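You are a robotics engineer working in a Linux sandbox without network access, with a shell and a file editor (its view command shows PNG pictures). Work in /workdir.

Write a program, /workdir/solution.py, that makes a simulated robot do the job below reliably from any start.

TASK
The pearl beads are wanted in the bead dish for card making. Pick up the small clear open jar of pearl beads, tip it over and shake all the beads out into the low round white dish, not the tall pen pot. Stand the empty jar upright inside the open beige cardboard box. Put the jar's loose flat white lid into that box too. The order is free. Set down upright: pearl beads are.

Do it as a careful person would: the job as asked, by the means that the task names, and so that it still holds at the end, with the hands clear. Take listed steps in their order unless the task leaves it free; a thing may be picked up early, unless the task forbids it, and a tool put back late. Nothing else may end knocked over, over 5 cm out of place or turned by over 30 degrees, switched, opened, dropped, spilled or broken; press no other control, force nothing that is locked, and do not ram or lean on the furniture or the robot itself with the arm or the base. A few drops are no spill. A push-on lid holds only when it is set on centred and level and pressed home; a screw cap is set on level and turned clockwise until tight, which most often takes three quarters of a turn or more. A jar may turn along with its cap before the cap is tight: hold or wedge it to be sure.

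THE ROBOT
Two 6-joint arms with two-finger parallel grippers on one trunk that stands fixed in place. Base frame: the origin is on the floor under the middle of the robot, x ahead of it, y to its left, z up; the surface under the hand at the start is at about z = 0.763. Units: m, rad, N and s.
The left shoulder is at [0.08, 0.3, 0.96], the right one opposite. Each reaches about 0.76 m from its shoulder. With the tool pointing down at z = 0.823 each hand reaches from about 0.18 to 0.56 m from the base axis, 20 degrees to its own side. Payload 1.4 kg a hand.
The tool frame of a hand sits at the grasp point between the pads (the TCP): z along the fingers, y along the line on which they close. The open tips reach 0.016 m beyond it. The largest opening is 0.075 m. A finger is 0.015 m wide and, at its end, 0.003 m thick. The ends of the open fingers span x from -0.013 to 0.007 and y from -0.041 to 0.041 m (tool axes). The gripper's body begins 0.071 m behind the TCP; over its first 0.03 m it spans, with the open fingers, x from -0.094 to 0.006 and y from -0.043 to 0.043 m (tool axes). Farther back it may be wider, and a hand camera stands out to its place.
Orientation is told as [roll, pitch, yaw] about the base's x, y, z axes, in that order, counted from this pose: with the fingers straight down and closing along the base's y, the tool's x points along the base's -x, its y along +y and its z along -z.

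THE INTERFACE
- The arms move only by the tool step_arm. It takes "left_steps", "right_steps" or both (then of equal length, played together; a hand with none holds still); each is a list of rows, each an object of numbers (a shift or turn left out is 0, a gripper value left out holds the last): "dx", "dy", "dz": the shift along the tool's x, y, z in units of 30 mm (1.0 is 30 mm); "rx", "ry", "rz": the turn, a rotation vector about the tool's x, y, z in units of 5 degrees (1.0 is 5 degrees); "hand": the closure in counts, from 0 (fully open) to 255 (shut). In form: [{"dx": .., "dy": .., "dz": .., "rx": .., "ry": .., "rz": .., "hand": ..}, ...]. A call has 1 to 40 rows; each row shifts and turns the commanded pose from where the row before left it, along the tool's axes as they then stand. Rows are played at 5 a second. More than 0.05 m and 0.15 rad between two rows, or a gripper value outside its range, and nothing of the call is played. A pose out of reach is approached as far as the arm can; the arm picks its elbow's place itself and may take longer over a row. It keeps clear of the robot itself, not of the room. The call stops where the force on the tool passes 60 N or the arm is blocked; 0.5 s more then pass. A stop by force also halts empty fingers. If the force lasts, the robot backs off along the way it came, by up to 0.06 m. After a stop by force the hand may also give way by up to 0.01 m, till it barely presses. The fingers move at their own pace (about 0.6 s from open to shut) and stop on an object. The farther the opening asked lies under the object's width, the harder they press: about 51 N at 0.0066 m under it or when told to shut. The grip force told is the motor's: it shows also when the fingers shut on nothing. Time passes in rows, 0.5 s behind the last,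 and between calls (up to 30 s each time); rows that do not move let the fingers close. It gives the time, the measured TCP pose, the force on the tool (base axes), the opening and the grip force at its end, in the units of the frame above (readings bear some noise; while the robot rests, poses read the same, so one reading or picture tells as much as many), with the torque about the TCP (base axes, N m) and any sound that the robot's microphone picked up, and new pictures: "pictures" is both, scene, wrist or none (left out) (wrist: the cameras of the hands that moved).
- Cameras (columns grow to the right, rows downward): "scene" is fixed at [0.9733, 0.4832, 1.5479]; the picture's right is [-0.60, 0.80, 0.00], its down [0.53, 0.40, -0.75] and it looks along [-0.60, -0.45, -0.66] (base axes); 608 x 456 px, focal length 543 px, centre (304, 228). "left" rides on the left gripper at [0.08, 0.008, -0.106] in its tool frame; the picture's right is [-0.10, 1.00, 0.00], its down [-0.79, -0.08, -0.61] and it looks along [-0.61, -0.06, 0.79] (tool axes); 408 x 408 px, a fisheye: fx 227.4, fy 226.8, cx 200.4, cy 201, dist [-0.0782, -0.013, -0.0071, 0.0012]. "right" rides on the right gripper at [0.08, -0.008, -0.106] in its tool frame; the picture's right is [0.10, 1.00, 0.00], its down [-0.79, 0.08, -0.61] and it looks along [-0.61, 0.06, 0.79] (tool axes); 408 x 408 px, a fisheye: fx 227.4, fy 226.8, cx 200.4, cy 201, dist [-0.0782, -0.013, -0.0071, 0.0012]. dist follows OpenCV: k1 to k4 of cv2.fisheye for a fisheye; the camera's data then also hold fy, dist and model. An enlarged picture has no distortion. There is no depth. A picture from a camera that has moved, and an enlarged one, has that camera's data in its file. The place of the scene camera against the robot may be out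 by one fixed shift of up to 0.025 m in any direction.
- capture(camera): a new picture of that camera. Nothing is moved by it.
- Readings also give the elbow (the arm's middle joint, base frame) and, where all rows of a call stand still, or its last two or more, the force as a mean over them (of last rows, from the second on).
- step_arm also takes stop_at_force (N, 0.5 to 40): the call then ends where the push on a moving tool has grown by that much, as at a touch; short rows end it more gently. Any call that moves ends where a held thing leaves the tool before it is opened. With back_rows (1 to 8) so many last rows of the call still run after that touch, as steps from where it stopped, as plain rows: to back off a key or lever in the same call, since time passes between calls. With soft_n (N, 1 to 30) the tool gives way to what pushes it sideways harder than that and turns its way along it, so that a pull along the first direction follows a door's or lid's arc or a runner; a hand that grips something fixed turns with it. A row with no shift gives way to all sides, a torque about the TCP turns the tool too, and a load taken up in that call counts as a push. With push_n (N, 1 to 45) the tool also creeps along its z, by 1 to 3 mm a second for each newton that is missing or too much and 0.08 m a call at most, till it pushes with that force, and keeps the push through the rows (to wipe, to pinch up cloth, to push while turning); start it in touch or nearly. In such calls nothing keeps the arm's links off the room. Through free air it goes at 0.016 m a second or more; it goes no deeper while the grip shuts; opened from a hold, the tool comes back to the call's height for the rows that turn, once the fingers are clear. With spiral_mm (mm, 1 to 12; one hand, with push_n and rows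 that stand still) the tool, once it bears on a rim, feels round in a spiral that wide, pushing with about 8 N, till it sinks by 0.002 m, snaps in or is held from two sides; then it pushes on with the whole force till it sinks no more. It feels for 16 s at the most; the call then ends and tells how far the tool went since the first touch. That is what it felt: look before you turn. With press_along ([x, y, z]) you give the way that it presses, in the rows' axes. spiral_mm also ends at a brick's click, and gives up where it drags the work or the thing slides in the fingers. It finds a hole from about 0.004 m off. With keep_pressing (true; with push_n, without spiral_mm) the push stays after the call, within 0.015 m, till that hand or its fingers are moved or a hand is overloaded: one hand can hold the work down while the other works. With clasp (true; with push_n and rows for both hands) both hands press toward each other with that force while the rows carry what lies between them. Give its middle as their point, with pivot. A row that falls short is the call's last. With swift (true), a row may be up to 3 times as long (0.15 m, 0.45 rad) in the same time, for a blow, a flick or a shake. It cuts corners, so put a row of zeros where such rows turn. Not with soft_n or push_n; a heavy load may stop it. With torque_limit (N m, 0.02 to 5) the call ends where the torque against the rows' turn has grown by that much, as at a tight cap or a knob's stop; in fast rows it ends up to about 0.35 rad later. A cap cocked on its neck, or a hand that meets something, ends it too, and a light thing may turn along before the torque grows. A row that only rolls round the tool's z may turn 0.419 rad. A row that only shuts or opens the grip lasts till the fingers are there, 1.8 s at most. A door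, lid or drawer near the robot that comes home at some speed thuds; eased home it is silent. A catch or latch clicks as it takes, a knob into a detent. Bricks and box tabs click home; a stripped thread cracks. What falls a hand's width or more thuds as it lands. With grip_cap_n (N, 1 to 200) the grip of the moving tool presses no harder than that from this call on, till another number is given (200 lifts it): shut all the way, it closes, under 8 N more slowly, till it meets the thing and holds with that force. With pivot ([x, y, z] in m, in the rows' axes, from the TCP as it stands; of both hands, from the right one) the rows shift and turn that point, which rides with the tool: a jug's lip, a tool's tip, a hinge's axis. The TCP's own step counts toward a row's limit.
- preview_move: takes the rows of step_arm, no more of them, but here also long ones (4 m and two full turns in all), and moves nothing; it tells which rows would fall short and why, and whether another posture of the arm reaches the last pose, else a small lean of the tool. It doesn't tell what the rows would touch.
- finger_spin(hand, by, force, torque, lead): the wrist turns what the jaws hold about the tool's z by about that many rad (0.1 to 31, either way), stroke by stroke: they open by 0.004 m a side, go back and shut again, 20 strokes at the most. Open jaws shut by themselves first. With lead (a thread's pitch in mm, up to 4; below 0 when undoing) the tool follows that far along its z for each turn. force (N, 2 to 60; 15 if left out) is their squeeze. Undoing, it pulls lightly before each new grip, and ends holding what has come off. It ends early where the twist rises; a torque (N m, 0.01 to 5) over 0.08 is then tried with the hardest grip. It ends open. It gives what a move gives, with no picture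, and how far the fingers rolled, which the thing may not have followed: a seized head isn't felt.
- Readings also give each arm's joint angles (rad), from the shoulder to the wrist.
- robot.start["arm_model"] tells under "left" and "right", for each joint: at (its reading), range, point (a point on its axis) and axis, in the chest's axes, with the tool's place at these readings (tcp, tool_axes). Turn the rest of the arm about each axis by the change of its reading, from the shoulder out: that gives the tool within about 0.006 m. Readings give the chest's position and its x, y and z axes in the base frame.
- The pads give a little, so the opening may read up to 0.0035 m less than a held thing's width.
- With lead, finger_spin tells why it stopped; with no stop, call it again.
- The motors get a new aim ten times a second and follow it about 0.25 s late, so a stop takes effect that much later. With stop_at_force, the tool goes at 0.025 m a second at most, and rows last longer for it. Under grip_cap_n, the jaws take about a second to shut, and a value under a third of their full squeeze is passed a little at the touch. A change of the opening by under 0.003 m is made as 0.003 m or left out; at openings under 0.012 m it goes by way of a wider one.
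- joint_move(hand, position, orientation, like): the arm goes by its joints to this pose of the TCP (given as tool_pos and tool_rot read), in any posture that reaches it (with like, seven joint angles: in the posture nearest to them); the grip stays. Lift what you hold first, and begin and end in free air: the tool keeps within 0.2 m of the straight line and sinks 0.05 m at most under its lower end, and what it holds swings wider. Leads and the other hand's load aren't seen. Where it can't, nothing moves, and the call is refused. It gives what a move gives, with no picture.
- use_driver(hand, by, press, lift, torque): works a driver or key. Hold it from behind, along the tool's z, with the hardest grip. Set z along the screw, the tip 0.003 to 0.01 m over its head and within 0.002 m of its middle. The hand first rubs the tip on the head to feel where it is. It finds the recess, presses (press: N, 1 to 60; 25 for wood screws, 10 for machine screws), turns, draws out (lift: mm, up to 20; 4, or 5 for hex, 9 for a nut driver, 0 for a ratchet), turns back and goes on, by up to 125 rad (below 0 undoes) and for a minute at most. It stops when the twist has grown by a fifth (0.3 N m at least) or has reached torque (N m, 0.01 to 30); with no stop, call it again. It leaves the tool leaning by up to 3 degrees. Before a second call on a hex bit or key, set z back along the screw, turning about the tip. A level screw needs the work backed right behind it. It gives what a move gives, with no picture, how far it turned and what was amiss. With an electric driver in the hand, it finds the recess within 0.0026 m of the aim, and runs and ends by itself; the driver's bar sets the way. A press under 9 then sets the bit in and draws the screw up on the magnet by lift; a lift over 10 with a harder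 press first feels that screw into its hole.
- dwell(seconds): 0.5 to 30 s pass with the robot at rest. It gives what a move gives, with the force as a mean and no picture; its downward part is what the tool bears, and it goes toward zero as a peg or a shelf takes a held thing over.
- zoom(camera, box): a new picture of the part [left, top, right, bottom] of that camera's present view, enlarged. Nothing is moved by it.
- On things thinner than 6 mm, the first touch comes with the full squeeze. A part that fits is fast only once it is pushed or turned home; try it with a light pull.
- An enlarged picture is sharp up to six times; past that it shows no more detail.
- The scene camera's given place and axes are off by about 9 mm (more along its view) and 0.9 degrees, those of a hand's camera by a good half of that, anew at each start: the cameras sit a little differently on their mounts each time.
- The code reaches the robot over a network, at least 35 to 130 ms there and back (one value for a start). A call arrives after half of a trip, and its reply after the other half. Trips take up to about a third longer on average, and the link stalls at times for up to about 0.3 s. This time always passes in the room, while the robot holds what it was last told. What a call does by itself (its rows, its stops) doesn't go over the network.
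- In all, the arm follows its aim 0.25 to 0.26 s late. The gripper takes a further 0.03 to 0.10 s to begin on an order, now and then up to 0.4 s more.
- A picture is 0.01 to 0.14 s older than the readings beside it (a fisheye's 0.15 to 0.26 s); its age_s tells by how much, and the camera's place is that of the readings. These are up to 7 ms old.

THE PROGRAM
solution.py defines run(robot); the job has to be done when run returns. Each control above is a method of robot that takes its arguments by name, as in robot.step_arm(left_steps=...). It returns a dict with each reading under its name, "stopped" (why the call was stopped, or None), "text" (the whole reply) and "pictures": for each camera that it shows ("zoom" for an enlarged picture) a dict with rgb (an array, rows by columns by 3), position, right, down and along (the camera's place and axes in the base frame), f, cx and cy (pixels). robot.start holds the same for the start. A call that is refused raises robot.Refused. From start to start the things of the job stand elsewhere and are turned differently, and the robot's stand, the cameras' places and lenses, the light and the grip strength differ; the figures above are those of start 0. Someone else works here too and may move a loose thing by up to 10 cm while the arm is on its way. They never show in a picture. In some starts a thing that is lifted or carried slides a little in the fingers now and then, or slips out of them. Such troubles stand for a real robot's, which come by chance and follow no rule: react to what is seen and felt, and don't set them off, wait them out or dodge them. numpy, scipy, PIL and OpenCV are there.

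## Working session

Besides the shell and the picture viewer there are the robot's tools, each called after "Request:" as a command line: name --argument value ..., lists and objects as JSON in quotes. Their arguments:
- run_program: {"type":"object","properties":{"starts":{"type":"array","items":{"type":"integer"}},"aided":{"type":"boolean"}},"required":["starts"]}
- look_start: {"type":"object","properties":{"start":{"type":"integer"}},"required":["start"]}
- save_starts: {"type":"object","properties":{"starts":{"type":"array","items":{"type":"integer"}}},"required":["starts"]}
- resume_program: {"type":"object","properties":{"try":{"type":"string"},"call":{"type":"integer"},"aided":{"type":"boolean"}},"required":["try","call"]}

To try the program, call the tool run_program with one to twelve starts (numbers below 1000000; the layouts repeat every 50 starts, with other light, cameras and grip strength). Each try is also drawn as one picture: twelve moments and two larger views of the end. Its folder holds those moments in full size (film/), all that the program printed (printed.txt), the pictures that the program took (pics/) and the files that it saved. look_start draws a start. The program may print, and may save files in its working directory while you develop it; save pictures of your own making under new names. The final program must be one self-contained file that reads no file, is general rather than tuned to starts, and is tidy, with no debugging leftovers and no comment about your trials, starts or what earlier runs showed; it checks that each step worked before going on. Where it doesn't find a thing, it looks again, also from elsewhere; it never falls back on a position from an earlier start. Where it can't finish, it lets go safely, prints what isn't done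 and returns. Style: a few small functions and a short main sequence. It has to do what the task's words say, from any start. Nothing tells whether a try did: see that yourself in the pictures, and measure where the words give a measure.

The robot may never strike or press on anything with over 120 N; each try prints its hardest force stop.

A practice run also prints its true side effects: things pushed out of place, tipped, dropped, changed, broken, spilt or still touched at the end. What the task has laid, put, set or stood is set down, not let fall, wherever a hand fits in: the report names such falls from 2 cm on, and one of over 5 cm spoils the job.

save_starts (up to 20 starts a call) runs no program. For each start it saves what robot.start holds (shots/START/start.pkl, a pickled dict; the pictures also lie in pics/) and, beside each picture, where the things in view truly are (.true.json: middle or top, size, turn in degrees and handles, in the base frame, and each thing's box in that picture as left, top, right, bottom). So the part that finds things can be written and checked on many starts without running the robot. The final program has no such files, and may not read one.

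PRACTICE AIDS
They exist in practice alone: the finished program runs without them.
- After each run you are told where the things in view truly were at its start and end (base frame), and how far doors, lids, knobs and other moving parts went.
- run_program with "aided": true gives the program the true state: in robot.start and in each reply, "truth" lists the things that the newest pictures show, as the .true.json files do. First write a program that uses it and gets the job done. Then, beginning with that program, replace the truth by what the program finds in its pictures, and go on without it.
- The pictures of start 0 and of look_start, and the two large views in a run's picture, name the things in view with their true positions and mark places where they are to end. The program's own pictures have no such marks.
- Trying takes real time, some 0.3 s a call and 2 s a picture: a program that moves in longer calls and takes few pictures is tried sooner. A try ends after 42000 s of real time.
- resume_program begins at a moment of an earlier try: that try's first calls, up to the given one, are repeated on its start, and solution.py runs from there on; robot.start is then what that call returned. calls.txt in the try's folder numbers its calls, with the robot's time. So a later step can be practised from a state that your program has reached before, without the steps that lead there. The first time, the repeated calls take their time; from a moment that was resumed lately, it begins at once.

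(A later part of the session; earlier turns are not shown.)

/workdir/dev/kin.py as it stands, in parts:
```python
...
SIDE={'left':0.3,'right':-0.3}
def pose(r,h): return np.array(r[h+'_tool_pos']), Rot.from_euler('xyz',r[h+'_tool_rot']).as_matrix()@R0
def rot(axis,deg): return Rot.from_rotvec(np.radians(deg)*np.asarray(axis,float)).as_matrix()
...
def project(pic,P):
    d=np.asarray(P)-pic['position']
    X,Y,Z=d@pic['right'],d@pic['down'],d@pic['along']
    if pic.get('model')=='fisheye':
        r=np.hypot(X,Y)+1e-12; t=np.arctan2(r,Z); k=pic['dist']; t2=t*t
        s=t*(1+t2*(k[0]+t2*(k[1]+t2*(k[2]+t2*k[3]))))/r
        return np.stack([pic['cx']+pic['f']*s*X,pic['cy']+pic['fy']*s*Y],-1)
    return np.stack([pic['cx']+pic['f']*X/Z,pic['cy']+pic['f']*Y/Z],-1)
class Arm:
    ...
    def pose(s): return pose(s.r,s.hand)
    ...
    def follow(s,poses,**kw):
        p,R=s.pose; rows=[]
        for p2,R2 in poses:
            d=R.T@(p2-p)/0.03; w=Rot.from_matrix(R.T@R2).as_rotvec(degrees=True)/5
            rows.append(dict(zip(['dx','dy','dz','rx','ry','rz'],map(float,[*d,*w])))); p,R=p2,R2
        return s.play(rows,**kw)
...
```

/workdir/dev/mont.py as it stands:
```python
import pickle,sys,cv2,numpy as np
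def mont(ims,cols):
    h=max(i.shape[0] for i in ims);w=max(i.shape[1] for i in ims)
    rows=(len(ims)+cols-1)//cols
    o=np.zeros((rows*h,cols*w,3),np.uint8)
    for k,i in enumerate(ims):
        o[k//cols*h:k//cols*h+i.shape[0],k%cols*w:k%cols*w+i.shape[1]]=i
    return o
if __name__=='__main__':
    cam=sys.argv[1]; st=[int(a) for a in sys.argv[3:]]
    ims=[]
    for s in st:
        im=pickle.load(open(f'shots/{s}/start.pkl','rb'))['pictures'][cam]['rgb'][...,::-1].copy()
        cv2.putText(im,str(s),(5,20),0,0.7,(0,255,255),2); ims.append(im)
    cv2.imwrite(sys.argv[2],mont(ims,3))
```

View /workdir/dev/out/a.png

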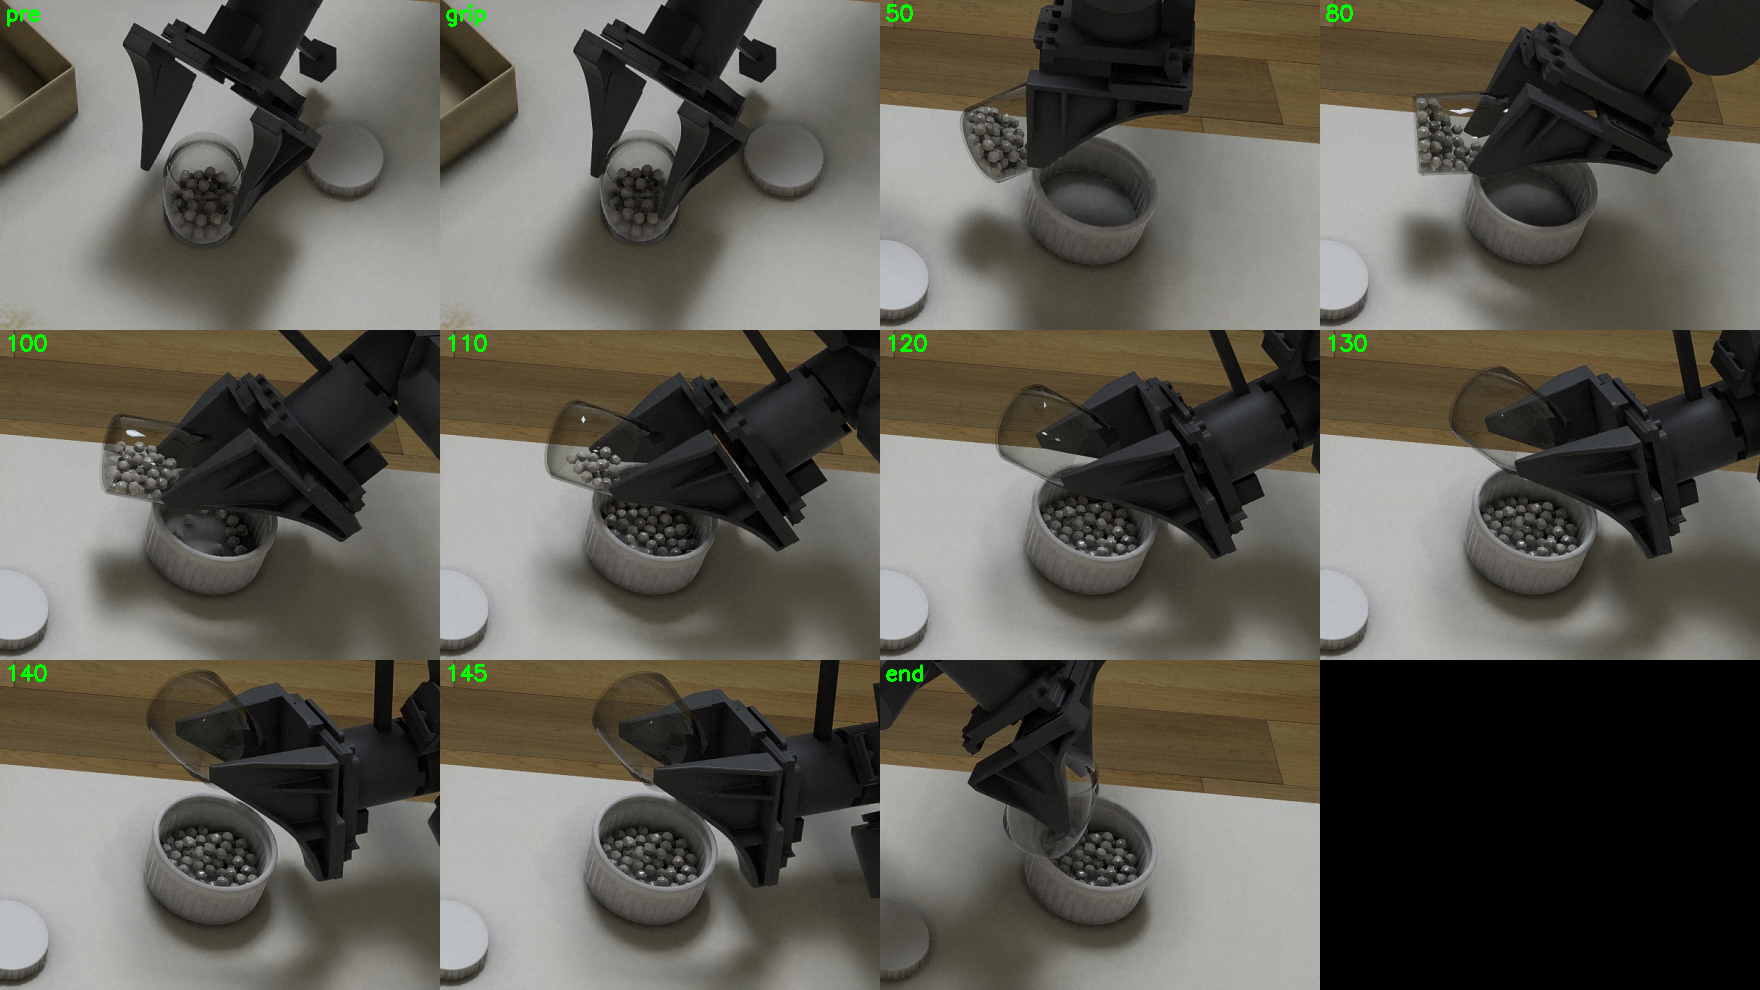

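View /workdir/dev/out/b.png

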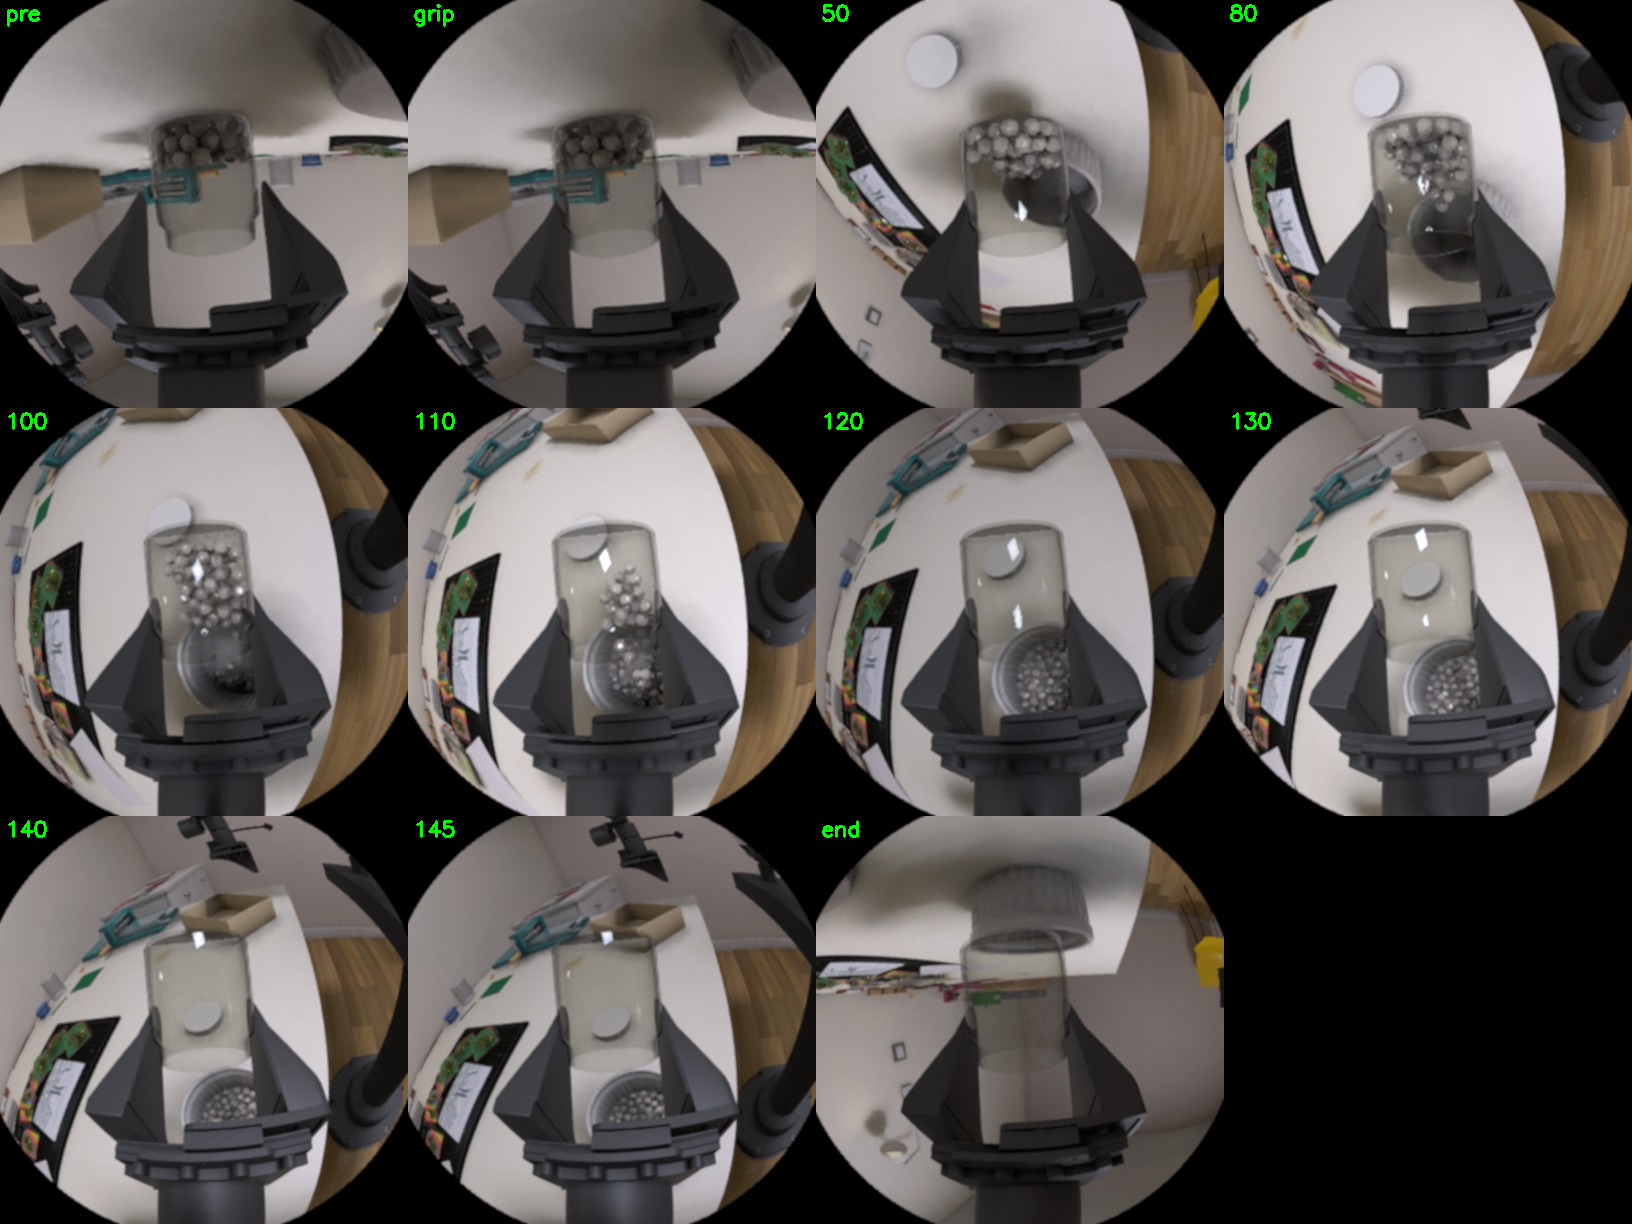

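```bash
cd /workdir; cat > dev/part_plan.py <<'E'
import cv2
import numpy as np
from scipy.ndimage import maximum_filter1d, uniform_filter1d
from scipy.spatial.transform import Rotation

UP = np.array([0.0, 0.0, 1.0])
FINGERS_DOWN = np.diag([-1.0, 1.0, -1.0])
BASES = {"left": np.array([0.06, 0.3, 0.96]), "right": np.array([0.06, -0.3, 0.96])}

RADIUS = {"jar": 0.029, "lid": 0.0295, "dish": 0.0445}
HEIGHT = {"jar": 0.066, "lid": 0.012, "dish": 0.046, "box": 0.06}
BOX_HALF = np.array([0.075, 0.1075])
LEANS = np.array([0, 10, 18, 26, 33, 40, 46, 52, 57, 62])   # degrees of the fingers from the vertical
POUR_TILTS = np.arange(0, 131, 5)


# ---------------------------------------------------------------- geometry
def turn(axes, degrees):
    """Rotation matrices for (arrays of) turns about the named moving axes."""
    degrees = np.asarray(degrees, float)
    shape = degrees.shape if len(axes) == 1 else degrees.shape[:-1]
    flat = Rotation.from_euler(axes, degrees.reshape(-1, len(axes)), degrees=True)
    return flat.as_matrix().reshape(shape + (3, 3))


def apply(R, v):
    return (R @ np.asarray(v, float)[..., None])[..., 0]


def bearing(hand, p):
    """Direction of a point from an arm's base, in degrees."""
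    d = p - BASES[hand]
    return np.degrees(np.arctan2(d[..., 1], d[..., 0]))


def joint_room(hand, p, R):
    """How far (rad) the arm's joints stay from their ends at these tool poses; below 0 is out of reach."""
    x, z = R[..., 0], R[..., 2]
    wrist = p - 0.166 * z - 0.0438 * x - BASES[hand]
    out = wrist * [1, 1, 0]
    span = np.linalg.norm(out, axis=-1)
    out = out / span[..., None]
    swing = np.arcsin(np.clip((z * np.cross(UP, out)).sum(-1), -1, 1))
    pitch = np.arctan2((z * out).sum(-1), z[..., 2]) % (2 * np.pi)
    level = np.cos(pitch)[..., None] * out - np.sin(pitch)[..., None] * UP
    roll = np.arctan2((np.cross(level, x) * z).sum(-1), (level * x).sum(-1))
    r, h = span - 0.02 - 0.0742 * np.sin(pitch), wrist[..., 2] - 0.0742 * np.cos(pitch)
    upper, fore = 0.264, 0.2522
    bend = np.arccos(np.clip((r * r + h * h - upper ** 2 - fore ** 2) / (2 * upper * fore), -1, 1))
    shoulder = np.arctan2(r, h) - np.arctan2(fore * np.sin(bend), upper + fore * np.cos(bend))
    stretch = 8 * (upper + fore - 0.002 - np.hypot(r, h))
    return np.min([stretch, 2.8 - bend, 1.536 + shoulder, 1.536 - abs(pitch - shoulder - bend - 0.24),
                   1.536 - abs(swing), 2.059 - abs(roll)], axis=0)


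def hand_shape(opening):
    """Balls (x, y, z, radius) in the tool frame that stand for fingers, body, wrist and camera."""
    plate = [(0.006, z) for z in np.arange(0.015, -0.08, -0.011)]
    plate += [(-0.007, 0.015), (-0.016, 0.004), (-0.025, -0.007), (-0.034, -0.018), (-0.043, -0.029),
              (-0.052, -0.04), (-0.064, -0.051), (-0.078, -0.058), (-0.094, -0.062), (-0.094, -0.075)]
    balls = [(x, side * (opening / 2 + share * np.interp(-z, [-0.016, 0.02, 0.062], [0.003, 0.009, 0.029])), z, 0)
             for x, z in plate for side in (-1, 1) for share in (0, 1)]
    balls += [(x, y, z, 0.005) for x in (-0.09, 0.002) for y in (-0.04, -0.02, 0, 0.02, 0.04) for z in (-0.075, -0.095)]
    balls += [(x, 0, -0.125, 0.009) for x in np.arange(0, 0.08, 0.012)]
    balls += [(0.086, 0, -0.12, 0.02), (-0.085, 0, -0.112, 0.018), (-0.044, 0, -0.125, 0.033), (-0.044, 0, -0.166, 0.048)]
    return np.array(balls, float)


def placed(balls, p, R):
    return p[..., None, :] + balls[:, :3] @ np.swapaxes(R, -1, -2)


def distance(points, world, skip=()):
    """Distance of points from the things on the table. A thing's place is (x, y, z of its foot, yaw)."""
    nearest = np.full(points.shape[:-1], 1.0)
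    for name, place in world.items():
        if name in skip:
            continue
        d = points - place[:3]
        if name == "box":
            aside = abs((abs(d @ turn("Z", place[3]))[..., :2] - BOX_HALF + 0.002).max(-1)) - 0.002
        else:
            aside = np.hypot(d[..., 0], d[..., 1]) - RADIUS[name]
        above = d[..., 2] - HEIGHT[name]
        gap = np.hypot(np.maximum(aside, 0), np.maximum(above, 0)) + np.minimum(np.maximum(aside, above), 0)
        nearest = np.minimum(nearest, gap)
    return nearest


# ---------------------------------------------------------------- planning
def grip_pose(name, foot, heading, lean):
    """Tool pose that grips a thing standing at foot, with the fingers leaning toward heading."""
    R = turn("ZY", np.stack(np.broadcast_arrays(heading, -lean), -1)) @ FINGERS_DOWN
    if name == "lid":
        return foot + 0.0075 * UP - 0.0095 * R[..., 2], R
    return foot + 0.044 * UP + 0.004 * R[..., 2], R


def way_out(R):
    """The way from a grip into free air: up, and back the more the fingers lean."""
    return UP - 0.3 * R[..., 2] * [1, 1, 0]


def rate_grips(hand, name, feet, world):
    """Safety margin (m) and best heading for gripping or setting down a thing, by place and lean."""
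    feet = np.asarray(feet)[:, None, None, :3]
    aside = np.arange(-84, 85, 12)
    heading = bearing(hand, feet) + aside
    p, R = grip_pose(name, feet, heading, LEANS[:, None])
    balls = hand_shape(0.075)
    room = np.minimum(joint_room(hand, p, R), joint_room(hand, p + 0.075 * way_out(R), R))
    margin = np.minimum(0.15 * room + 0.005, np.where(room > 0, 0.022, -0.05))
    ok = room > 0
    points, out = placed(balls, p[ok], R[ok]), way_out(R[ok])[:, None]
    over_table = points[..., 2] - balls[:, 3] - feet[0, 0, 0, 2]
    gaps = [over_table[:, balls[:, 2] < -0.05].min(-1) + 0.002]
    gaps += [(distance(points + rise * out, world, [name]) - balls[:, 3]).min(-1) for rise in (0, 0.02, 0.045)]
    margin[ok] = np.minimum(margin[ok], np.min(gaps, axis=0))
    margin -= 2e-5 * abs(aside)
    best = margin.argmax(-1)[..., None]
    return margin.max(-1), np.take_along_axis(np.broadcast_to(heading, margin.shape), best, -1)[..., 0]


def box_spots(box):
    """Places on the box's floor, and the room that a jar or lid has to the walls there."""
    grid = np.array([(x, y, 0.001) for x in np.linspace(-0.028, 0.028, 5) for y in np.linspace(-0.06, 0.06, 9)])
    return box[:3] + grid @ turn("Z", box[3]).T, (BOX_HALF - 0.003 - abs(grid[:, :2])).min(1) - RADIUS["lid"]


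def rate_box(name, world):
    """Places in the box with, for each hand, the margins and headings of setting the thing down there."""
    spots, room = box_spots(world["box"])
    other = "jar" if name == "lid" else "lid"
    room = np.minimum(room, np.linalg.norm(spots[:, :2] - world[other][:2], axis=1) - 2 * RADIUS["lid"])
    if name == "lid" and not in_box("jar", world):
        for_jar = np.max([m.max(1) for m, _ in rate_box("jar", {**world, "lid": world["jar"]})[1].values()], axis=0)
        apart = np.linalg.norm(spots[:, None] - spots, axis=-1) - 2 * RADIUS["lid"]
        room = np.minimum(room, np.minimum(apart, for_jar).max(1))
    rated = {hand: rate_grips(hand, name, spots, world) for hand in BASES}
    return spots, {hand: (np.minimum(m, room[:, None]) + 0.03 * room[:, None], h) for hand, (m, h) in rated.items()}


def in_box(name, world):
    inside = abs((world[name][:3] - world["box"][:3]) @ turn("Z", world["box"][3]))
    return bool((inside[:2] < BOX_HALF - 0.015).all())


def pour_poses(world, hold, toward, spin):
    """Tool poses (tilt, choice) that tip the jar about its lip, with the lip as low over the dish as is safe."""
    dish, (grip_p, grip_R) = world["dish"][:3], hold
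    rings = [(0.029 * np.cos(a), 0.029 * np.sin(a), z) for a in np.arange(16) * np.pi / 8 for z in (0, 0.017, 0.034, 0.051)]
    balls = np.vstack([hand_shape(0.058), np.pad((rings - grip_p) @ grip_R, ((0, 0), (0, 1)))])
    toward, spin, tilt = np.broadcast_arrays(toward, spin, POUR_TILTS[:, None])
    tipped = turn("ZY", np.stack([toward, tilt], -1))
    jar_R = tipped @ turn("Z", spin)
    foot = dish - 0.014 * turn("Z", toward)[..., 0] - apply(tipped, [0.025, 0, HEIGHT["jar"]])
    p, R = foot + apply(jar_R, grip_p), jar_R @ grip_R
    points = placed(balls, p, R)
    ground = np.full(points.shape[:-1], dish[2])
    for name, place in world.items():
        if name != "jar":
            flat = points * [1, 1, 0] + place[2] * UP
            near = distance(flat, {name: place}) < balls[:, 3] + (0.008 if name == "dish" else 0.03)
            ground = np.maximum(ground, np.where(near, dish[2] + HEIGHT[name], 0))
    lip = np.maximum((ground + 0.012 + balls[:, 3] - points[..., 2]).max(-1), HEIGHT["dish"] + 0.015)
    lip = uniform_filter1d(maximum_filter1d(lip, 3, axis=0), 3, axis=0)
    return p + lip[..., None] * UP, R, lip


def plan_pour(hand, world, hold):
    """Margin, pouring direction and the jar's spin for the lowest pour that the arm can follow."""
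    toward, start = [a.ravel() for a in np.meshgrid(np.arange(0, 360, 12), np.arange(-96, 97, 12))]
    spin = bearing(hand, world["dish"][:3]) + start - toward
    keep = np.cos(np.radians(spin)) > 0.2
    toward, spin = toward[keep], spin[keep]
    p, R, lip = pour_poses(world, hold, toward, spin)
    room = joint_room(hand, p, R).min(0)
    drop = lip[POUR_TILTS >= 80].mean(0) - HEIGHT["dish"]
    margin = np.where(room > 0.02, np.minimum(0.1 * room, 0.02) + 0.022 - drop, -0.05 + 0.01 * room)
    best = margin.argmax()
    return margin[best], toward[best], spin[best]
E
cat > dev/tp.py <<'E'
import sys,json,time; sys.path.insert(0,'dev')
from part_plan import *
NAMES={'pearl beads jar':'jar','bead dish':'dish','jar lid':'lid','card box':'box'}
def true_world(s):
    W={}
    for c in ['scene','left','right']:
        for t in json.load(open(f'shots/{s}/pics/000_{c}.true.json'))['things']:
            if 'centre' in t and t['name'] in NAMES: W[NAMES[t['name']]]=np.array([*t['centre'][:2],t['foot_top_z'][0],t['yaw']])
    return W
if __name__=='__main__':
  for s in range(40):
    W=true_world(s); t0=time.time(); o=f'{s:2d} lid:'
    spots,rb=rate_box('lid',W); best=None
    for h in BASES:
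        m,_=rate_grips(h,'lid',[W['lid']],W); c=np.minimum(m,rb[h][0])-2e-5*LEANS; i,j=np.unravel_index(c.argmax(),c.shape)
        o+=f' {h[0]} {c.max()*1000:4.0f}@{LEANS[j]:2d} (pick {m.max()*1000:3.0f} put {rb[h][0].max()*1000:3.0f})'
        if best is None or rb[h][0].max()>best[0]: best=(rb[h][0].max(),spots[rb[h][0].max(1).argmax()])
    W['lid']=np.array([*best[1],0]); o+=' | jar'
    spots,rb=rate_box('jar',W)
    for h in BASES:
        m,_=rate_grips(h,'jar',[W['jar']],W)
        hold=grip_pose('jar',np.zeros(3),0,57); pm,tw,sp=plan_pour(h,W,hold)
        o+=f' {h[0]} pick {np.round(m[0,-4:]*1000).astype(int)} pour {pm*1000:3.0f} {tw:3d} {(sp+180)%360-180:4.0f} put57 {rb[h][0][:,-2].max()*1000:3.0f} put {rb[h][0].max()*1000:3.0f}'
    print(o,'%.1fs'%(time.time()-t0))
E
python dev/tp.py
```

```text
 0 lid: l   -1@52 (pick  22 put   0) r   20@33 (pick  22 put  20) | jar l pick [22 22 17  5] pour  19 276   22 put57  11 put  11 r pick [ 6 22 17  5] pour -58 144  -74 put57  13 put  20 1.6s
 1 lid: l   -1@46 (pick  22 put   0) r   15@40 (pick  17 put  20) | jar l pick [22 22 17  5] pour  18 264   22 put57   9 put   9 r pick [22 22 17  5] pour -56 324   73 put57  12 put  19 1.5s
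 2 lid: l   19@33 (pick  22 put  19) r   15@33 (pick  16 put  19) | jar l pick [22 22 17  5] pour  18 276   23 put57  13 put  18 r pick [-50  15  12   4] pour -56 336   73 put57  15 put  18 2.4s
 3 lid: l   14@46 (pick  22 put  15) r   18@33 (pick  22 put  18) | jar l pick [22 22 17  5] pour  20  96  -15 put57  13 put  13 r pick [-50  12  17   5] pour -58 144  -74 put57   8 put  18 1.8s
 4 lid: l    5@46 (pick  22 put   6) r   18@33 (pick  22 put  19) | jar l pick [22 22 17  5] pour  19 252   22 put57  11 put  17 r pick [22 22 17  5] pour -52 324   46 put57  13 put  18 1.6s
 5 lid: l   15@46 (pick  22 put  16) r   15@40 (pick  21 put  18) | jar l pick [22 22 17  5] pour  21 276   16 put57  14 put  14 r pick [22 22 17  5] pour -54 156  -73 put57  12 put  18 1.4s
 6 lid: l  -13@57 (pick  22 put -12) r   13@26 (pick  22 put  13) | jar l pick [22 22 17  5] pour  18  60  -23 put57 -50 put  -1 r pick [22 22 17  5] pour  13 324   29 put57   7 put  13 1.1s
 7 lid: l   -1@52 (pick  22 put  -0) r   19@33 (pick  22 put  20) | jar l pick [22 22 17  5] pour  21  60  -13 put57   7 put   7 r pick [22 22 17  5] pour   9 336   35 put57  14 put  19 1.6s
 8 lid: l    0@46 (pick  22 put   1) r   19@33 (pick  22 put  20) | jar l pick [22 22 17  5] pour  18  84  -22 put57   9 put   9 r pick [22 22 17  5] pour -53 324   40 put57  12 put  19 1.5s
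 9 lid: l   -0@52 (pick  22 put   1) r    9@46 (pick  22 put  10) | jar l pick [22 22 17  5] pour  17 276   24 put57   7 put  10 r pick [ 9 22 17  5] pour -59 144  -74 put57   7 put  15 1.1s
10 lid: l    2@40 (pick  22 put   2) r   19@33 (pick  22 put  19) | jar l pick [22 22 17  5] pour  21 264   17 put57  10 put  15 r pick [22 22 17  5] pour -53 144  -39 put57  13 put  19 1.6s
11 lid: l   12@46 (pick  22 put  13) r   14@46 (pick  17 put  18) | jar l pick [22 22 17  5] pour  17  96  -24 put57  14 put  14 r pick [21 21 16  5] pour -59 144  -73 put57  13 put  18 1.3s
12 lid: l    6@46 (pick  22 put   7) r   20@33 (pick  22 put  20) | jar l pick [19 22 17  5] pour  17 252   24 put57   6 put   8 r pick [22 22 17  4] pour -52 132  -46 put57  13 put  19 1.8s
13 lid: l   -3@52 (pick  22 put  -2) r   16@18 (pick  22 put  16) | jar l pick [12 22 17  5] pour  17 252   24 put57   1 put   1 r pick [22 22 17  5] pour -52 132  -47 put57  14 put  15 1.2s
14 lid: l    4@46 (pick  22 put   5) r   17@33 (pick  22 put  18) | jar l pick [22 22 17  5] pour  23  84  -16 put57  12 put  16 r pick [22 22 17  5] pour -53 168  -75 put57  13 put  18 1.2s
15 lid: l   12@46 (pick  22 put  13) r   18@33 (pick  22 put  19) | jar l pick [22 22 17  5] pour  18 276   22 put57  14 put  14 r pick [22 22 17  5] pour -53 156  -76 put57  13 put  18 1.7s
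16 lid: l    1@46 (pick  22 put   2) r   16@40 (pick  22 put  17) | jar l pick [22 22 17  5] pour  23  84  -14 put57  10 put  15 r pick [22 22 17  5] pour -53 168  -74 put57  13 put  16 0.9s
17 lid: l    0@46 (pick  22 put   1) r   18@26 (pick  22 put  19) | jar l pick [22 22 17  5] pour  21 252   17 put57   2 put   2 r pick [21 21 16  4] pour  -6 336   43 put57  13 put  18 1.7s
18 lid: l  -13@57 (pick  22 put -12) r   18@33 (pick  22 put  19) | jar l pick [22 22 17  5] pour  20  84  -13 put57 -49 put   2 r pick [22 22 17  5] pour -53 336   49 put57  12 put  18 1.5s
19 lid: l   14@46 (pick  22 put  15) r   21@33 (pick  22 put  21) | jar l pick [22 22 17  5] pour  19 276   20 put57  13 put  14 r pick [22 22 17  4] pour -52 144  -46 put57  13 put  20 1.9s
20 lid: l   15@40 (pick  22 put  16) r   19@33 (pick  22 put  20) | jar l pick [22 22 17  5] pour  19  60  -21 put57  13 put  14 r pick [22 22 17  5] pour  15 336   28 put57  13 put  19 1.9s
21 lid: l   12@26 (pick  21 put  13) r   15@46 (pick  16 put  20) | jar l pick [22 22 17  5] pour  17  72  -24 put57  10 put  18 r pick [22 22 17  4] pour -50 336   38 put57  13 put  20 2.0s
22 lid: l   15@40 (pick  22 put  16) r   15@40 (pick  22 put  18) | jar l pick [22 22 17  5] pour  23 276   15 put57  14 put  15 r pick [-74 -50 -50 -50] pour -54 324   70 put57  12 put  18 1.5s
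23 lid: l   -1@52 (pick  22 put  -0) r   15@33 (pick  22 put  16) | jar l pick [22 22 17  5] pour  18  96  -22 put57   6 put   6 r pick [-50   8  17   5] pour -56 324   77 put57   6 put  15 1.2s
24 lid: l   -2@52 (pick  22 put  -1) r    8@26 (pick  22 put   8) | jar l pick [22 22 17  5] pour  19 276   21 put57 -28 put -19 r pick [22 22 17  5] pour -60 144  -77 put57  14 put  14 0.8s
25 lid: l  -51@57 (pick  22 put -49) r   16@18 (pick  19 put  18) | jar l pick [22 22 17  5] pour  18 252   22 put57 -50 put -49 r pick [22 22 17  5] pour -52 132  -47 put57  13 put  18 1.2s
26 lid: l  -27@62 (pick  22 put -25) r    7@26 (pick  22 put   7) | jar l pick [22 22 17  5] pour  21 276   18 put57 -50 put -49 r pick [22 22 17  5] pour -60 324   76 put57   9 put   9 0.8s
27 lid: l   -1@46 (pick  22 put   0) r   18@26 (pick  22 put  18) | jar l pick [-116  -91  -73  -56] pour  19  84  -22 put57   6 put   6 r pick [-50 -50  10   4] pour -53 300   75 put57  14 put  18 1.6s
28 lid: l   11@46 (pick  22 put  12) r   17@33 (pick  22 put  18) | jar l pick [22 22 17  5] pour  21  96  -17 put57  14 put  14 r pick [22 22 17  5] pour -60 324   78 put57  12 put  18 1.4s
29 lid: l    6@40 (pick  22 put   7) r   17@33 (pick  22 put  18) | jar l pick [22 22 17  5] pour  23  84  -16 put57  -1 put  -1 r pick [-72 -50 -50 -50] pour -53 168  -74 put57  14 put  18 1.5s
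30 lid: l  -27@62 (pick  22 put -25) r   17@26 (pick  22 put  18) | jar l pick [22 22 17  5] pour  10 264   36 put57 -49 put -49 r pick [-50  16  17   5] pour -54 144  -78 put57  13 put  18 1.2s
31 lid: l    2@40 (pick  22 put   2) r   19@33 (pick  22 put  20) | jar l pick [11 22 17  5] pour  16 252   17 put57  10 put  15 r pick [22 22 17  5] pour  10 336   37 put57  13 put  19 1.8s
32 lid: l  -51@52 (pick  22 put -50) r    4@33 (pick  22 put   4) | jar l pick [22 22 17  5] pour  -2  72  -34 put57 -51 put -51 r pick [22 22 17  5] pour -55 312   77 put57   5 put   5 0.7s
33 lid: l    4@46 (pick  22 put   5) r   19@33 (pick  22 put  20) | jar l pick [-50 -50  17   5] pour  17 264   17 put57  12 put  12 r pick [-50  22  17   5] pour -51 336   38 put57  12 put  19 1.7s
34 lid: l  -57@62 (pick  22 put -56) r   19@26 (pick  22 put  19) | jar l pick [-50 -50  17   5] pour  16  48  -26 put57 -86 put -69 r pick [22 22 17  5] pour  20 300   20 put57  13 put  18 1.5s
35 lid: l   -0@46 (pick  22 put   1) r   17@40 (pick  22 put  18) | jar l pick [22 22 17  5] pour  21  84  -14 put57   9 put  12 r pick [-50 -50  10   5] pour -53 144  -49 put57  13 put  18 1.5s
36 lid: l    9@26 (pick  22 put  10) r   19@33 (pick  22 put  20) | jar l pick [-50 -50 -50   5] pour  21 264   17 put57  11 put  18 r pick [-50 -50   8   5] pour -53 144  -39 put57  13 put  19 1.8s
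37 lid: l    2@46 (pick  22 put   3) r    6@33 (pick  22 put   8) | jar l pick [22 22 17  5] pour  21  84  -17 put57   6 put   8 r pick [22 22 17  5] pour -54 312   75 put57  10 put  11 1.1s
38 lid: l  -51@57 (pick  22 put -49) r   17@26 (pick  22 put  18) | jar l pick [22 22 17  5] pour  15 264   28 put57 -50 put -50 r pick [22 22 17  5] pour -54 132  -75 put57  13 put  18 1.4s
39 lid: l    8@26 (pick  22 put   9) r   20@33 (pick  22 put  20) | jar l pick [-50 -50 -50   5] pour  15  72  -28 put57   7 put   9 r pick [21 22 17  5] pour -53 288   77 put57  14 put  20 2.0s
```

```bash
cd /workdir; cat > dev/t0.py <<'E'
import sys; sys.path.insert(0,'dev')
from tp import *; from kin import project,pose; import pickle
from mont import mont
# scene camera error, colours, and mean wrist picture
E=[];acc={'left':[],'right':[]}
for s in range(40):
    st=pickle.load(open(f'shots/{s}/start.pkl','rb')); W=true_world(s); p=st['pictures']['scene']
    T={t['name']:t for t in json.load(open(f'shots/{s}/pics/000_scene.true.json'))['things']}
    b=T['jar lid'].get('box'); 
    if b:
        u,v=(b[0]+b[2])/2,(b[1]+b[3])/2; d=p['along']+p['right']*(u-p['cx'])/p['f']+p['down']*(v-p['cy'])/p['f']
        X=p['position']+d*(0.76+0.006-p['position'][2])/d[2]; E.append(X[:2]-W['lid'][:2])
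    def col(P):
        u,v=project(p,P).astype(int); return np.median(p['rgb'][max(v-5,0):v+6,max(u-5,0):u+6].reshape(-1,3),0)+1
    tb=col((W['lid'][:3]+W['dish'][:3])/2+[0.05,0,0]); bx=col(W['box'][:3]+0.05*UP); ld=col(W['lid'][:3]+0.012*UP)
    if s%3==0: print(s,np.round(E[-1],3),tb,'box',np.round(np.log(bx/tb),2),'lid',np.round(np.log(ld/tb),2),T['jar lid']['tilt'])
    for h in acc: acc[h].append(st['pictures'][h]['rgb'])
E=np.array(E); print(E.std(0),abs(E).max(0))
print({(st['pictures'][h]['f'],st['pictures'][h]['cx']) for s in range(40) for st in [pickle.load(open(f'shots/{s}/start.pkl','rb'))] for h in acc})
st=pickle.load(open(f'shots/20/start.pkl','rb'))
ims=[]
for s in (20,13):
    st=pickle.load(open(f'shots/{s}/start.pkl','rb'))
    im=st['pictures']['left']['rgb'][140:380,50:370,::-1]; ims.append(cv2.resize(((im/255.)**0.5*255).astype(np.uint8),None,fx=3,fy=3,interpolation=cv2.INTER_CUBIC))
cv2.imwrite('dev/out/a.png',mont(ims,2))
E
python dev/t0.py
```

```text
0 [-0.01   0.002] [158. 164. 148.] box [-0.66 -0.77 -0.99] lid [0.15 0.17 0.21] 0
3 [-0.027 -0.002] [174. 182. 178.] box [-0.15 -0.22 -0.39] lid [0.06 0.06 0.08] 0
6 [-0.012 -0.014] [256. 256. 250.] box [-0.34 -0.48 -0.67] lid [ 0.   -0.04 -0.03] 0
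9 [-0.014  0.024] [184. 176. 171.] box [-0.22 -0.25 -0.36] lid [0.06 0.1  0.15] 0
12 [0.008 0.006] [192. 199. 193.] box [-0.95 -1.04 -1.29] lid [0.23 0.25 0.26] 0
15 [ 0.004 -0.005] [168. 168. 164.] box [-0.09 -0.15 -0.32] lid [0.26 0.28 0.28] 0
18 [-0.032 -0.031] [220. 220. 190.] box [-0.59 -0.7  -0.93] lid [-0.28 -0.29 -0.31] 0
21 [-0.005 -0.009] [222. 211. 182.] box [-0.39 -0.46 -0.61] lid [-0.03  0.    0.07] 0
24 [ 0.015 -0.011] [170. 155. 137.] box [-0.09 -0.12 -0.36] lid [0.11 0.17 0.16] 0
27 [0.002 0.01 ] [171. 156. 162.] box [-0.12 -0.17 -0.33] lid [0.21 0.24 0.24] 0
30 [0.016 0.015] [140. 135. 123.] box [ 0.01 -0.08 -0.27] lid [0.36 0.38 0.4 ] 0
33 [-0.019  0.031] [223. 200. 185.] box [-0.31 -0.36 -0.54] lid [-0.04 -0.01 -0.01] 0
36 [0.007 0.001] [210. 193. 168.] box [-0.2  -0.25 -0.36] lid [0.06 0.09 0.14] 0
39 [-0.005  0.004] [139. 134. 120.] box [ 0.1   0.02 -0.14] lid [0.38 0.39 0.39] 0
[0.01582095 0.01801256] [0.03979827 0.04634269]
{(227.4, 200.4)}
```

View /workdir/dev/out/a.png

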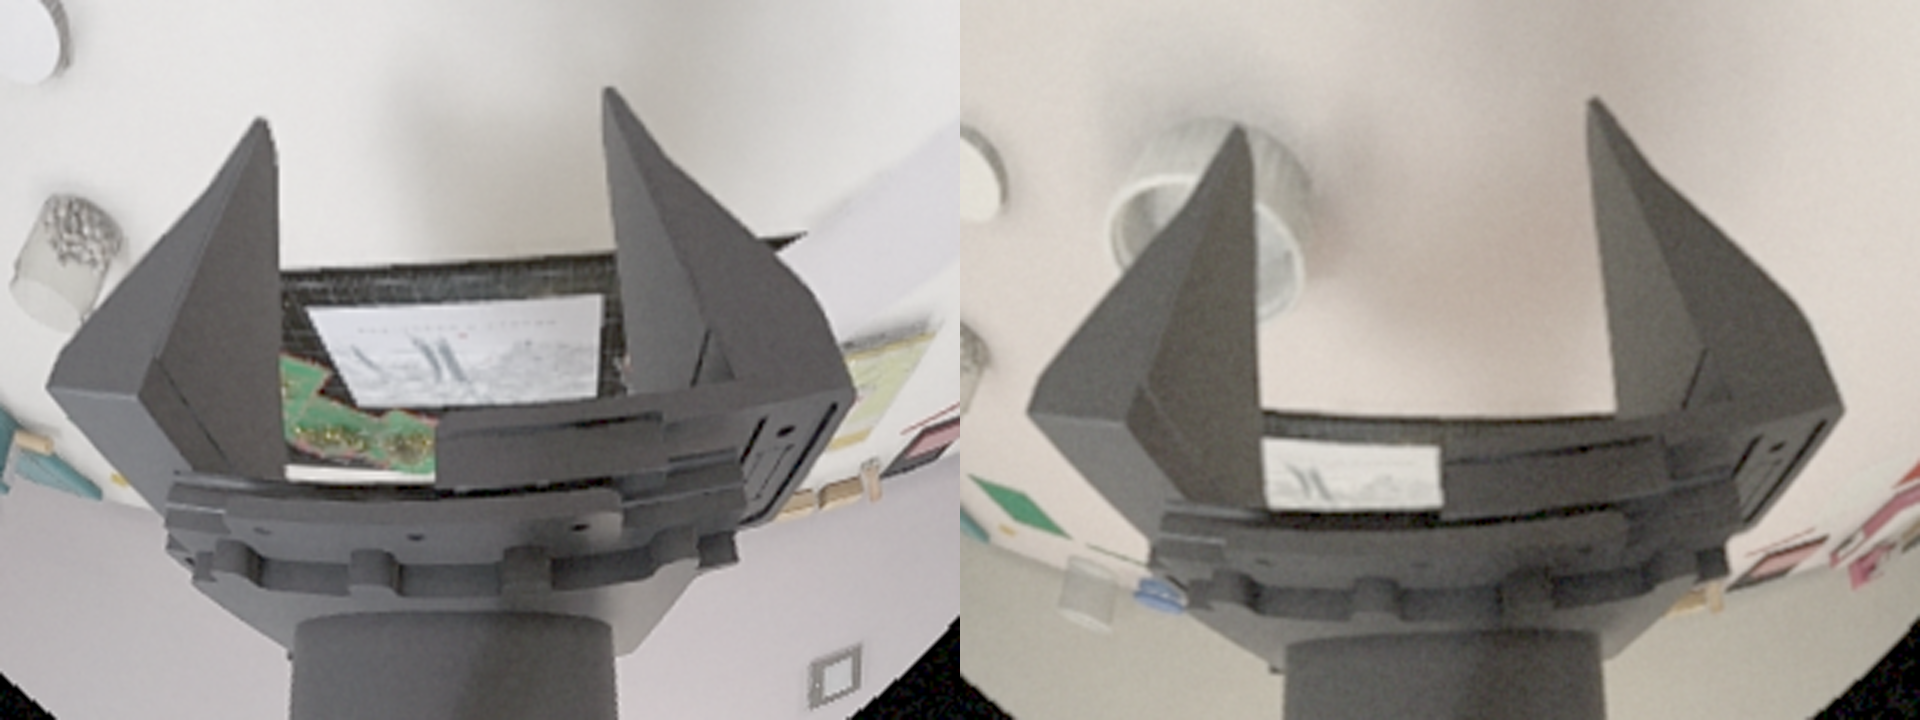

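```bash
cd /workdir; cat > dev/part_vis.py <<'E'


# ---------------------------------------------------------------- vision
def project(pic, points):
    """Pixel columns and rows of points."""
    x, y, z = np.moveaxis((points - pic["position"]) @ np.array([pic["right"], pic["down"], pic["along"]]).T, -1, 0)
    if "dist" in pic:
        r = np.hypot(x, y) + 1e-9
        angle = np.minimum(np.arctan2(r, z), 1.3)
        scale = angle * np.polyval([*pic["dist"][::-1], 1], angle ** 2) / r
    else:
        scale = 1 / np.maximum(z, 1e-3)
    return pic["cx"] - 0.5 + pic["f"] * scale * x, pic["cy"] - 0.5 + pic.get("fy", pic["f"]) * scale * y


def seen_from(pic, p, R):
    """The same picture with its camera told in the frame (p, R)."""
    return {**pic, "position": (pic["position"] - p) @ R, **{k: pic[k] @ R for k in ("right", "down", "along")}}


def sample(image, u, v):
    return cv2.remap(image, np.float32(u), np.float32(v), cv2.INTER_LINEAR)


def edge_field(pic):
    """Thin edges as vectors at twice their direction's angle, of length up to 1 for clear edges."""
    grey = np.log(pic["rgb"].mean(2, dtype=np.float32) + 15)
    grey = cv2.GaussianBlur(grey, (0, 0), 0.9)
    gx, gy = cv2.Scharr(grey, -1, 1, 0) / 32, cv2.Scharr(grey, -1, 0, 1) / 32
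    strength = np.hypot(gx, gy) + 1e-9
    ridge = cv2.Canny(np.int16(gx * 2e4), np.int16(gy * 2e4), 1, 1, L2gradient=True) > 0
    noise = 0.002 + 4 * np.percentile(strength[pic["rgb"].mean(2) > 25], 20)
    weight = ridge * pic.get("free", 1) / (strength ** 2 + noise ** 2)
    return np.float32(np.dstack([gx * gx - gy * gy, 2 * gx * gy]) * weight[..., None])


def polyline(corners, step):
    """Points along a line through corners, each with its direction: (n, 2, 3)."""
    pieces = []
    for a, b in zip(np.array(corners[:-1], float), np.array(corners[1:], float)):
        length = np.linalg.norm(b - a)
        n = max(1, round(length / step))
        pieces += [(a + (b - a) * (i + 0.5) / n, (b - a) / length) for i in range(n)]
    return np.array(pieces)


def arc(radius, z, half=180):
    """An arc about the z axis, centred on the side that faces the camera (+x)."""
    a = np.radians(np.linspace(-half, half, half // 5 + 1))
    return polyline(np.c_[radius * np.cos(a), radius * np.sin(a), z + 0 * a], 1)


def flanks(profile, eye):
    """The two side outlines of a round thing with this (radius, z) profile, seen from eye metres off its axis."""
    a = np.arccos(min(profile[0][0] / eye, 1))
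    return np.vstack([polyline([(r * np.cos(a), side * r * np.sin(a), z) for r, z in profile], 0.003) for side in (-1, 1)])


def outline(name, eye):
    """The edges that a thing shows."""
    if name == "jar":
        return np.vstack([flanks([(0.029, 0.004), (0.029, 0.051), (0.0262, 0.055), (0.0262, 0.066)], eye),
                          arc(0.0258, 0.066), arc(0.028, 0.001, 70)])
    if name == "lid":
        return np.vstack([arc(0.029, 0.012), arc(0.0295, 0.0, 60)])
    if name == "dish":
        return np.vstack([arc(0.0443, 0.044), arc(0.04, 0.045), arc(0.041, 0.002, 60),
                          flanks([(0.0415, 0.005), (0.0435, 0.036)], eye)])
    if name == "box":
        corners = np.array([(1, 1), (-1, 1), (-1, -1), (1, -1), (1, 1)]) * (BOX_HALF - 0.001)
        return np.vstack([polyline([(*c, 0.06) for c in corners], 0.01), polyline([(*c, 0) for c in corners], 0.016),
                          *[polyline([(*c, 0), (*c, 0.06)], 0.012) for c in corners[:4]]])
    finger = [(-0.05, 0.0375, -0.038), (-0.007, 0.0375, 0.016), (0.005, 0.0375, 0.016), (0.005, 0.0402, 0.016),
              (0.006, 0.0455, -0.015), (0.006, 0.06, -0.05)]
    return np.vstack([polyline([(x, side * y, z) for x, y, z in finger], 0.002) for side in (-1, 1)])


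def attitude(pic, name, poses):
    """Rotations for poses (x, y, z, yaw, tilt about x, tilt about y); round things face the camera."""
    yaw = poses[:, 3]
    if name in RADIUS:
        to_camera = pic["position"] - poses[:, :3]
        yaw = np.degrees(np.arctan2(to_camera[:, 1], to_camera[:, 0]))
    return turn("XYZ", np.c_[poses[:, 4:], yaw])


def support(pic, field, name, poses, thin=1):
    """For each pose, the share of the thing's outline that lies on edges running the same way."""
    model = outline(name, np.linalg.norm(pic["position"][:2] - poses[:, :2].mean(0)))[::thin]
    R = attitude(pic, name, poses)
    u, v = project(pic, placed(model[:, 0], poses[:, :3], R))
    du, dv = np.subtract(project(pic, placed(model[:, 0] + 1e-3 * model[:, 1], poses[:, :3], R)), (u, v))
    edge = sample(field, u, v)
    match = np.clip((edge[..., 0] * (dv * dv - du * du) - edge[..., 1] * 2 * du * dv) / (du * du + dv * dv + 1e-9), -1, 1)
    if name != "box":
        return match.mean(1)
    eye, points = ((pic["position"] - poses[:, :3])[:, None] @ R), model[:, 0]
    share = (HEIGHT["box"] - points[:, 2]) / np.maximum(eye[..., 2] - points[:, 2], 1e-3)
    crossing = points[:, :2] + share[..., None] * (eye[..., :2] - points[:, :2])
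    outer_face = (abs(points[:, :2]) > BOX_HALF - 0.002) & (np.sign(points[:, :2]) * eye[..., :2] > BOX_HALF)
    visible = (abs(crossing) < BOX_HALF).all(-1) | outer_face.any(-1)
    return (match * visible).sum(1) / visible.sum(1)


def blurred(field, sigma):
    return cv2.GaussianBlur(field, (0, 0), sigma) * (2.5 * sigma)


def fit(pic, field, name, guess, spread):
    """Best pose near guess and its support, by a coarse-to-fine random search. spread: the guess's uncertainty."""
    random, spread = np.random.default_rng(0), np.array(spread, float)
    pixels_per_m = pic["f"] / np.linalg.norm(pic["position"] - guess[:3])
    poses = guess + spread * random.normal(size=(12000, 6))
    for step in 0.3 * 0.68 ** np.arange(9):
        sigma = np.clip(0.6 * step * spread[:2].max() * pixels_per_m, 1.0, 0.003 * pixels_per_m + 1)
        prior = 0.004 * (((poses - guess) / (spread + 1e-9)) ** 2).sum(1)
        scores = support(pic, blurred(field, sigma), name, poses, 3 if len(poses) > 5000 else 1) - prior
        elite = poses[np.argsort(-scores)[:40]]
        mixed = 0.5 * (elite[random.integers(40, size=1200)] - elite[random.integers(40, size=1200)]) * (step < 0.1)
        poses = np.vstack([elite, np.repeat(elite, 30, 0) + mixed + step * spread * random.normal(size=(1200, 6))])
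    best = elite[:8].mean(0) if np.ptp(elite[:8, :3], axis=0).max() < 0.003 else elite[0]
    return best, support(pic, blurred(field, 1.3), name, best[None])[0]
E
cat > dev/vz.py <<'E'
import sys,json,pickle,time; sys.path.insert(0,'dev')
exec(open('dev/part_plan.py').read()+open('dev/part_vis.py').read())
from mont import mont
from tp import true_world,NAMES
def tool(r,h): return np.array(r[h+'_tool_pos']), Rotation.from_euler('xyz',r[h+'_tool_rot']).as_matrix()@FINGERS_DOWN
def draw(pic,name,pose,size=300,pad=1.3,text='',gamma=0.8):
    model=outline(name,np.linalg.norm(pic['position'][:2]-pose[:2]))
    u,v=project(pic,placed(model[:,0],pose[:3],attitude(pic,name,pose[None])[0]))
    cu,cv_=(u.min()+u.max())/2,(v.min()+v.max())/2; h=max(np.ptp(u),np.ptp(v))/2*pad; k=size/2/h
    M=np.array([[k,0,size/2-k*cu],[0,k,size/2-k*cv_]])
    im=cv2.warpAffine(((pic['rgb'][...,::-1]/255.)**gamma*255).astype(np.uint8),M,(size,size),flags=cv2.INTER_CUBIC)
    for a,b in zip(u,v): cv2.circle(im,(int((k*a+M[0,2])*8),int((k*b+M[1,2])*8)),8,(0,0,255),-1,cv2.LINE_AA,3)
    cv2.putText(im,text,(3,14),0,0.45,(0,255,0),1); return im
E
cat > dev/t1.py <<'E'
exec(open('dev/vz.py').read())
ims=[];D=[]
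t0=time.time()
for s in range(40):
    st=pickle.load(open(f'shots/{s}/start.pkl','rb'))
    for h in BASES:
        pic=seen_from(st['pictures'][h],*tool(st,h)); f=edge_field(pic)
        p,sc=fit(pic,f,'fingers',np.zeros(6),[.005,.005,.005,0,0,0]); D.append([*p[:3]*1000,sc])
        if s%7==6: ims.append(draw(pic,'fingers',p,400,1.1,f'{s}{h} {sc:.2f}'))
print(time.time()-t0)
D=np.array(D); np.set_printoptions(precision=2,suppress=True)
for k in (0,1): print(D[k::2].mean(0),D[k::2].std(0),D[k::2].min(0),D[k::2].max(0))
cv2.imwrite('dev/out/a.png',mont([i[40:330] for i in ims[:8]],4))
E
python dev/t1.py
```

```text
23.349217653274536
[ 1.69 -0.11 -2.11  0.8 ] [4.65 3.68 5.27 0.02] [-10.25  -8.78 -14.58   0.75] [11.55  7.3   6.88  0.85]
[ 2.6   2.1  -3.71  0.8 ] [4.56 3.55 5.12 0.04] [ -6.72  -4.42 -13.44   0.7 ] [15.47  9.65  5.15  0.86]
```

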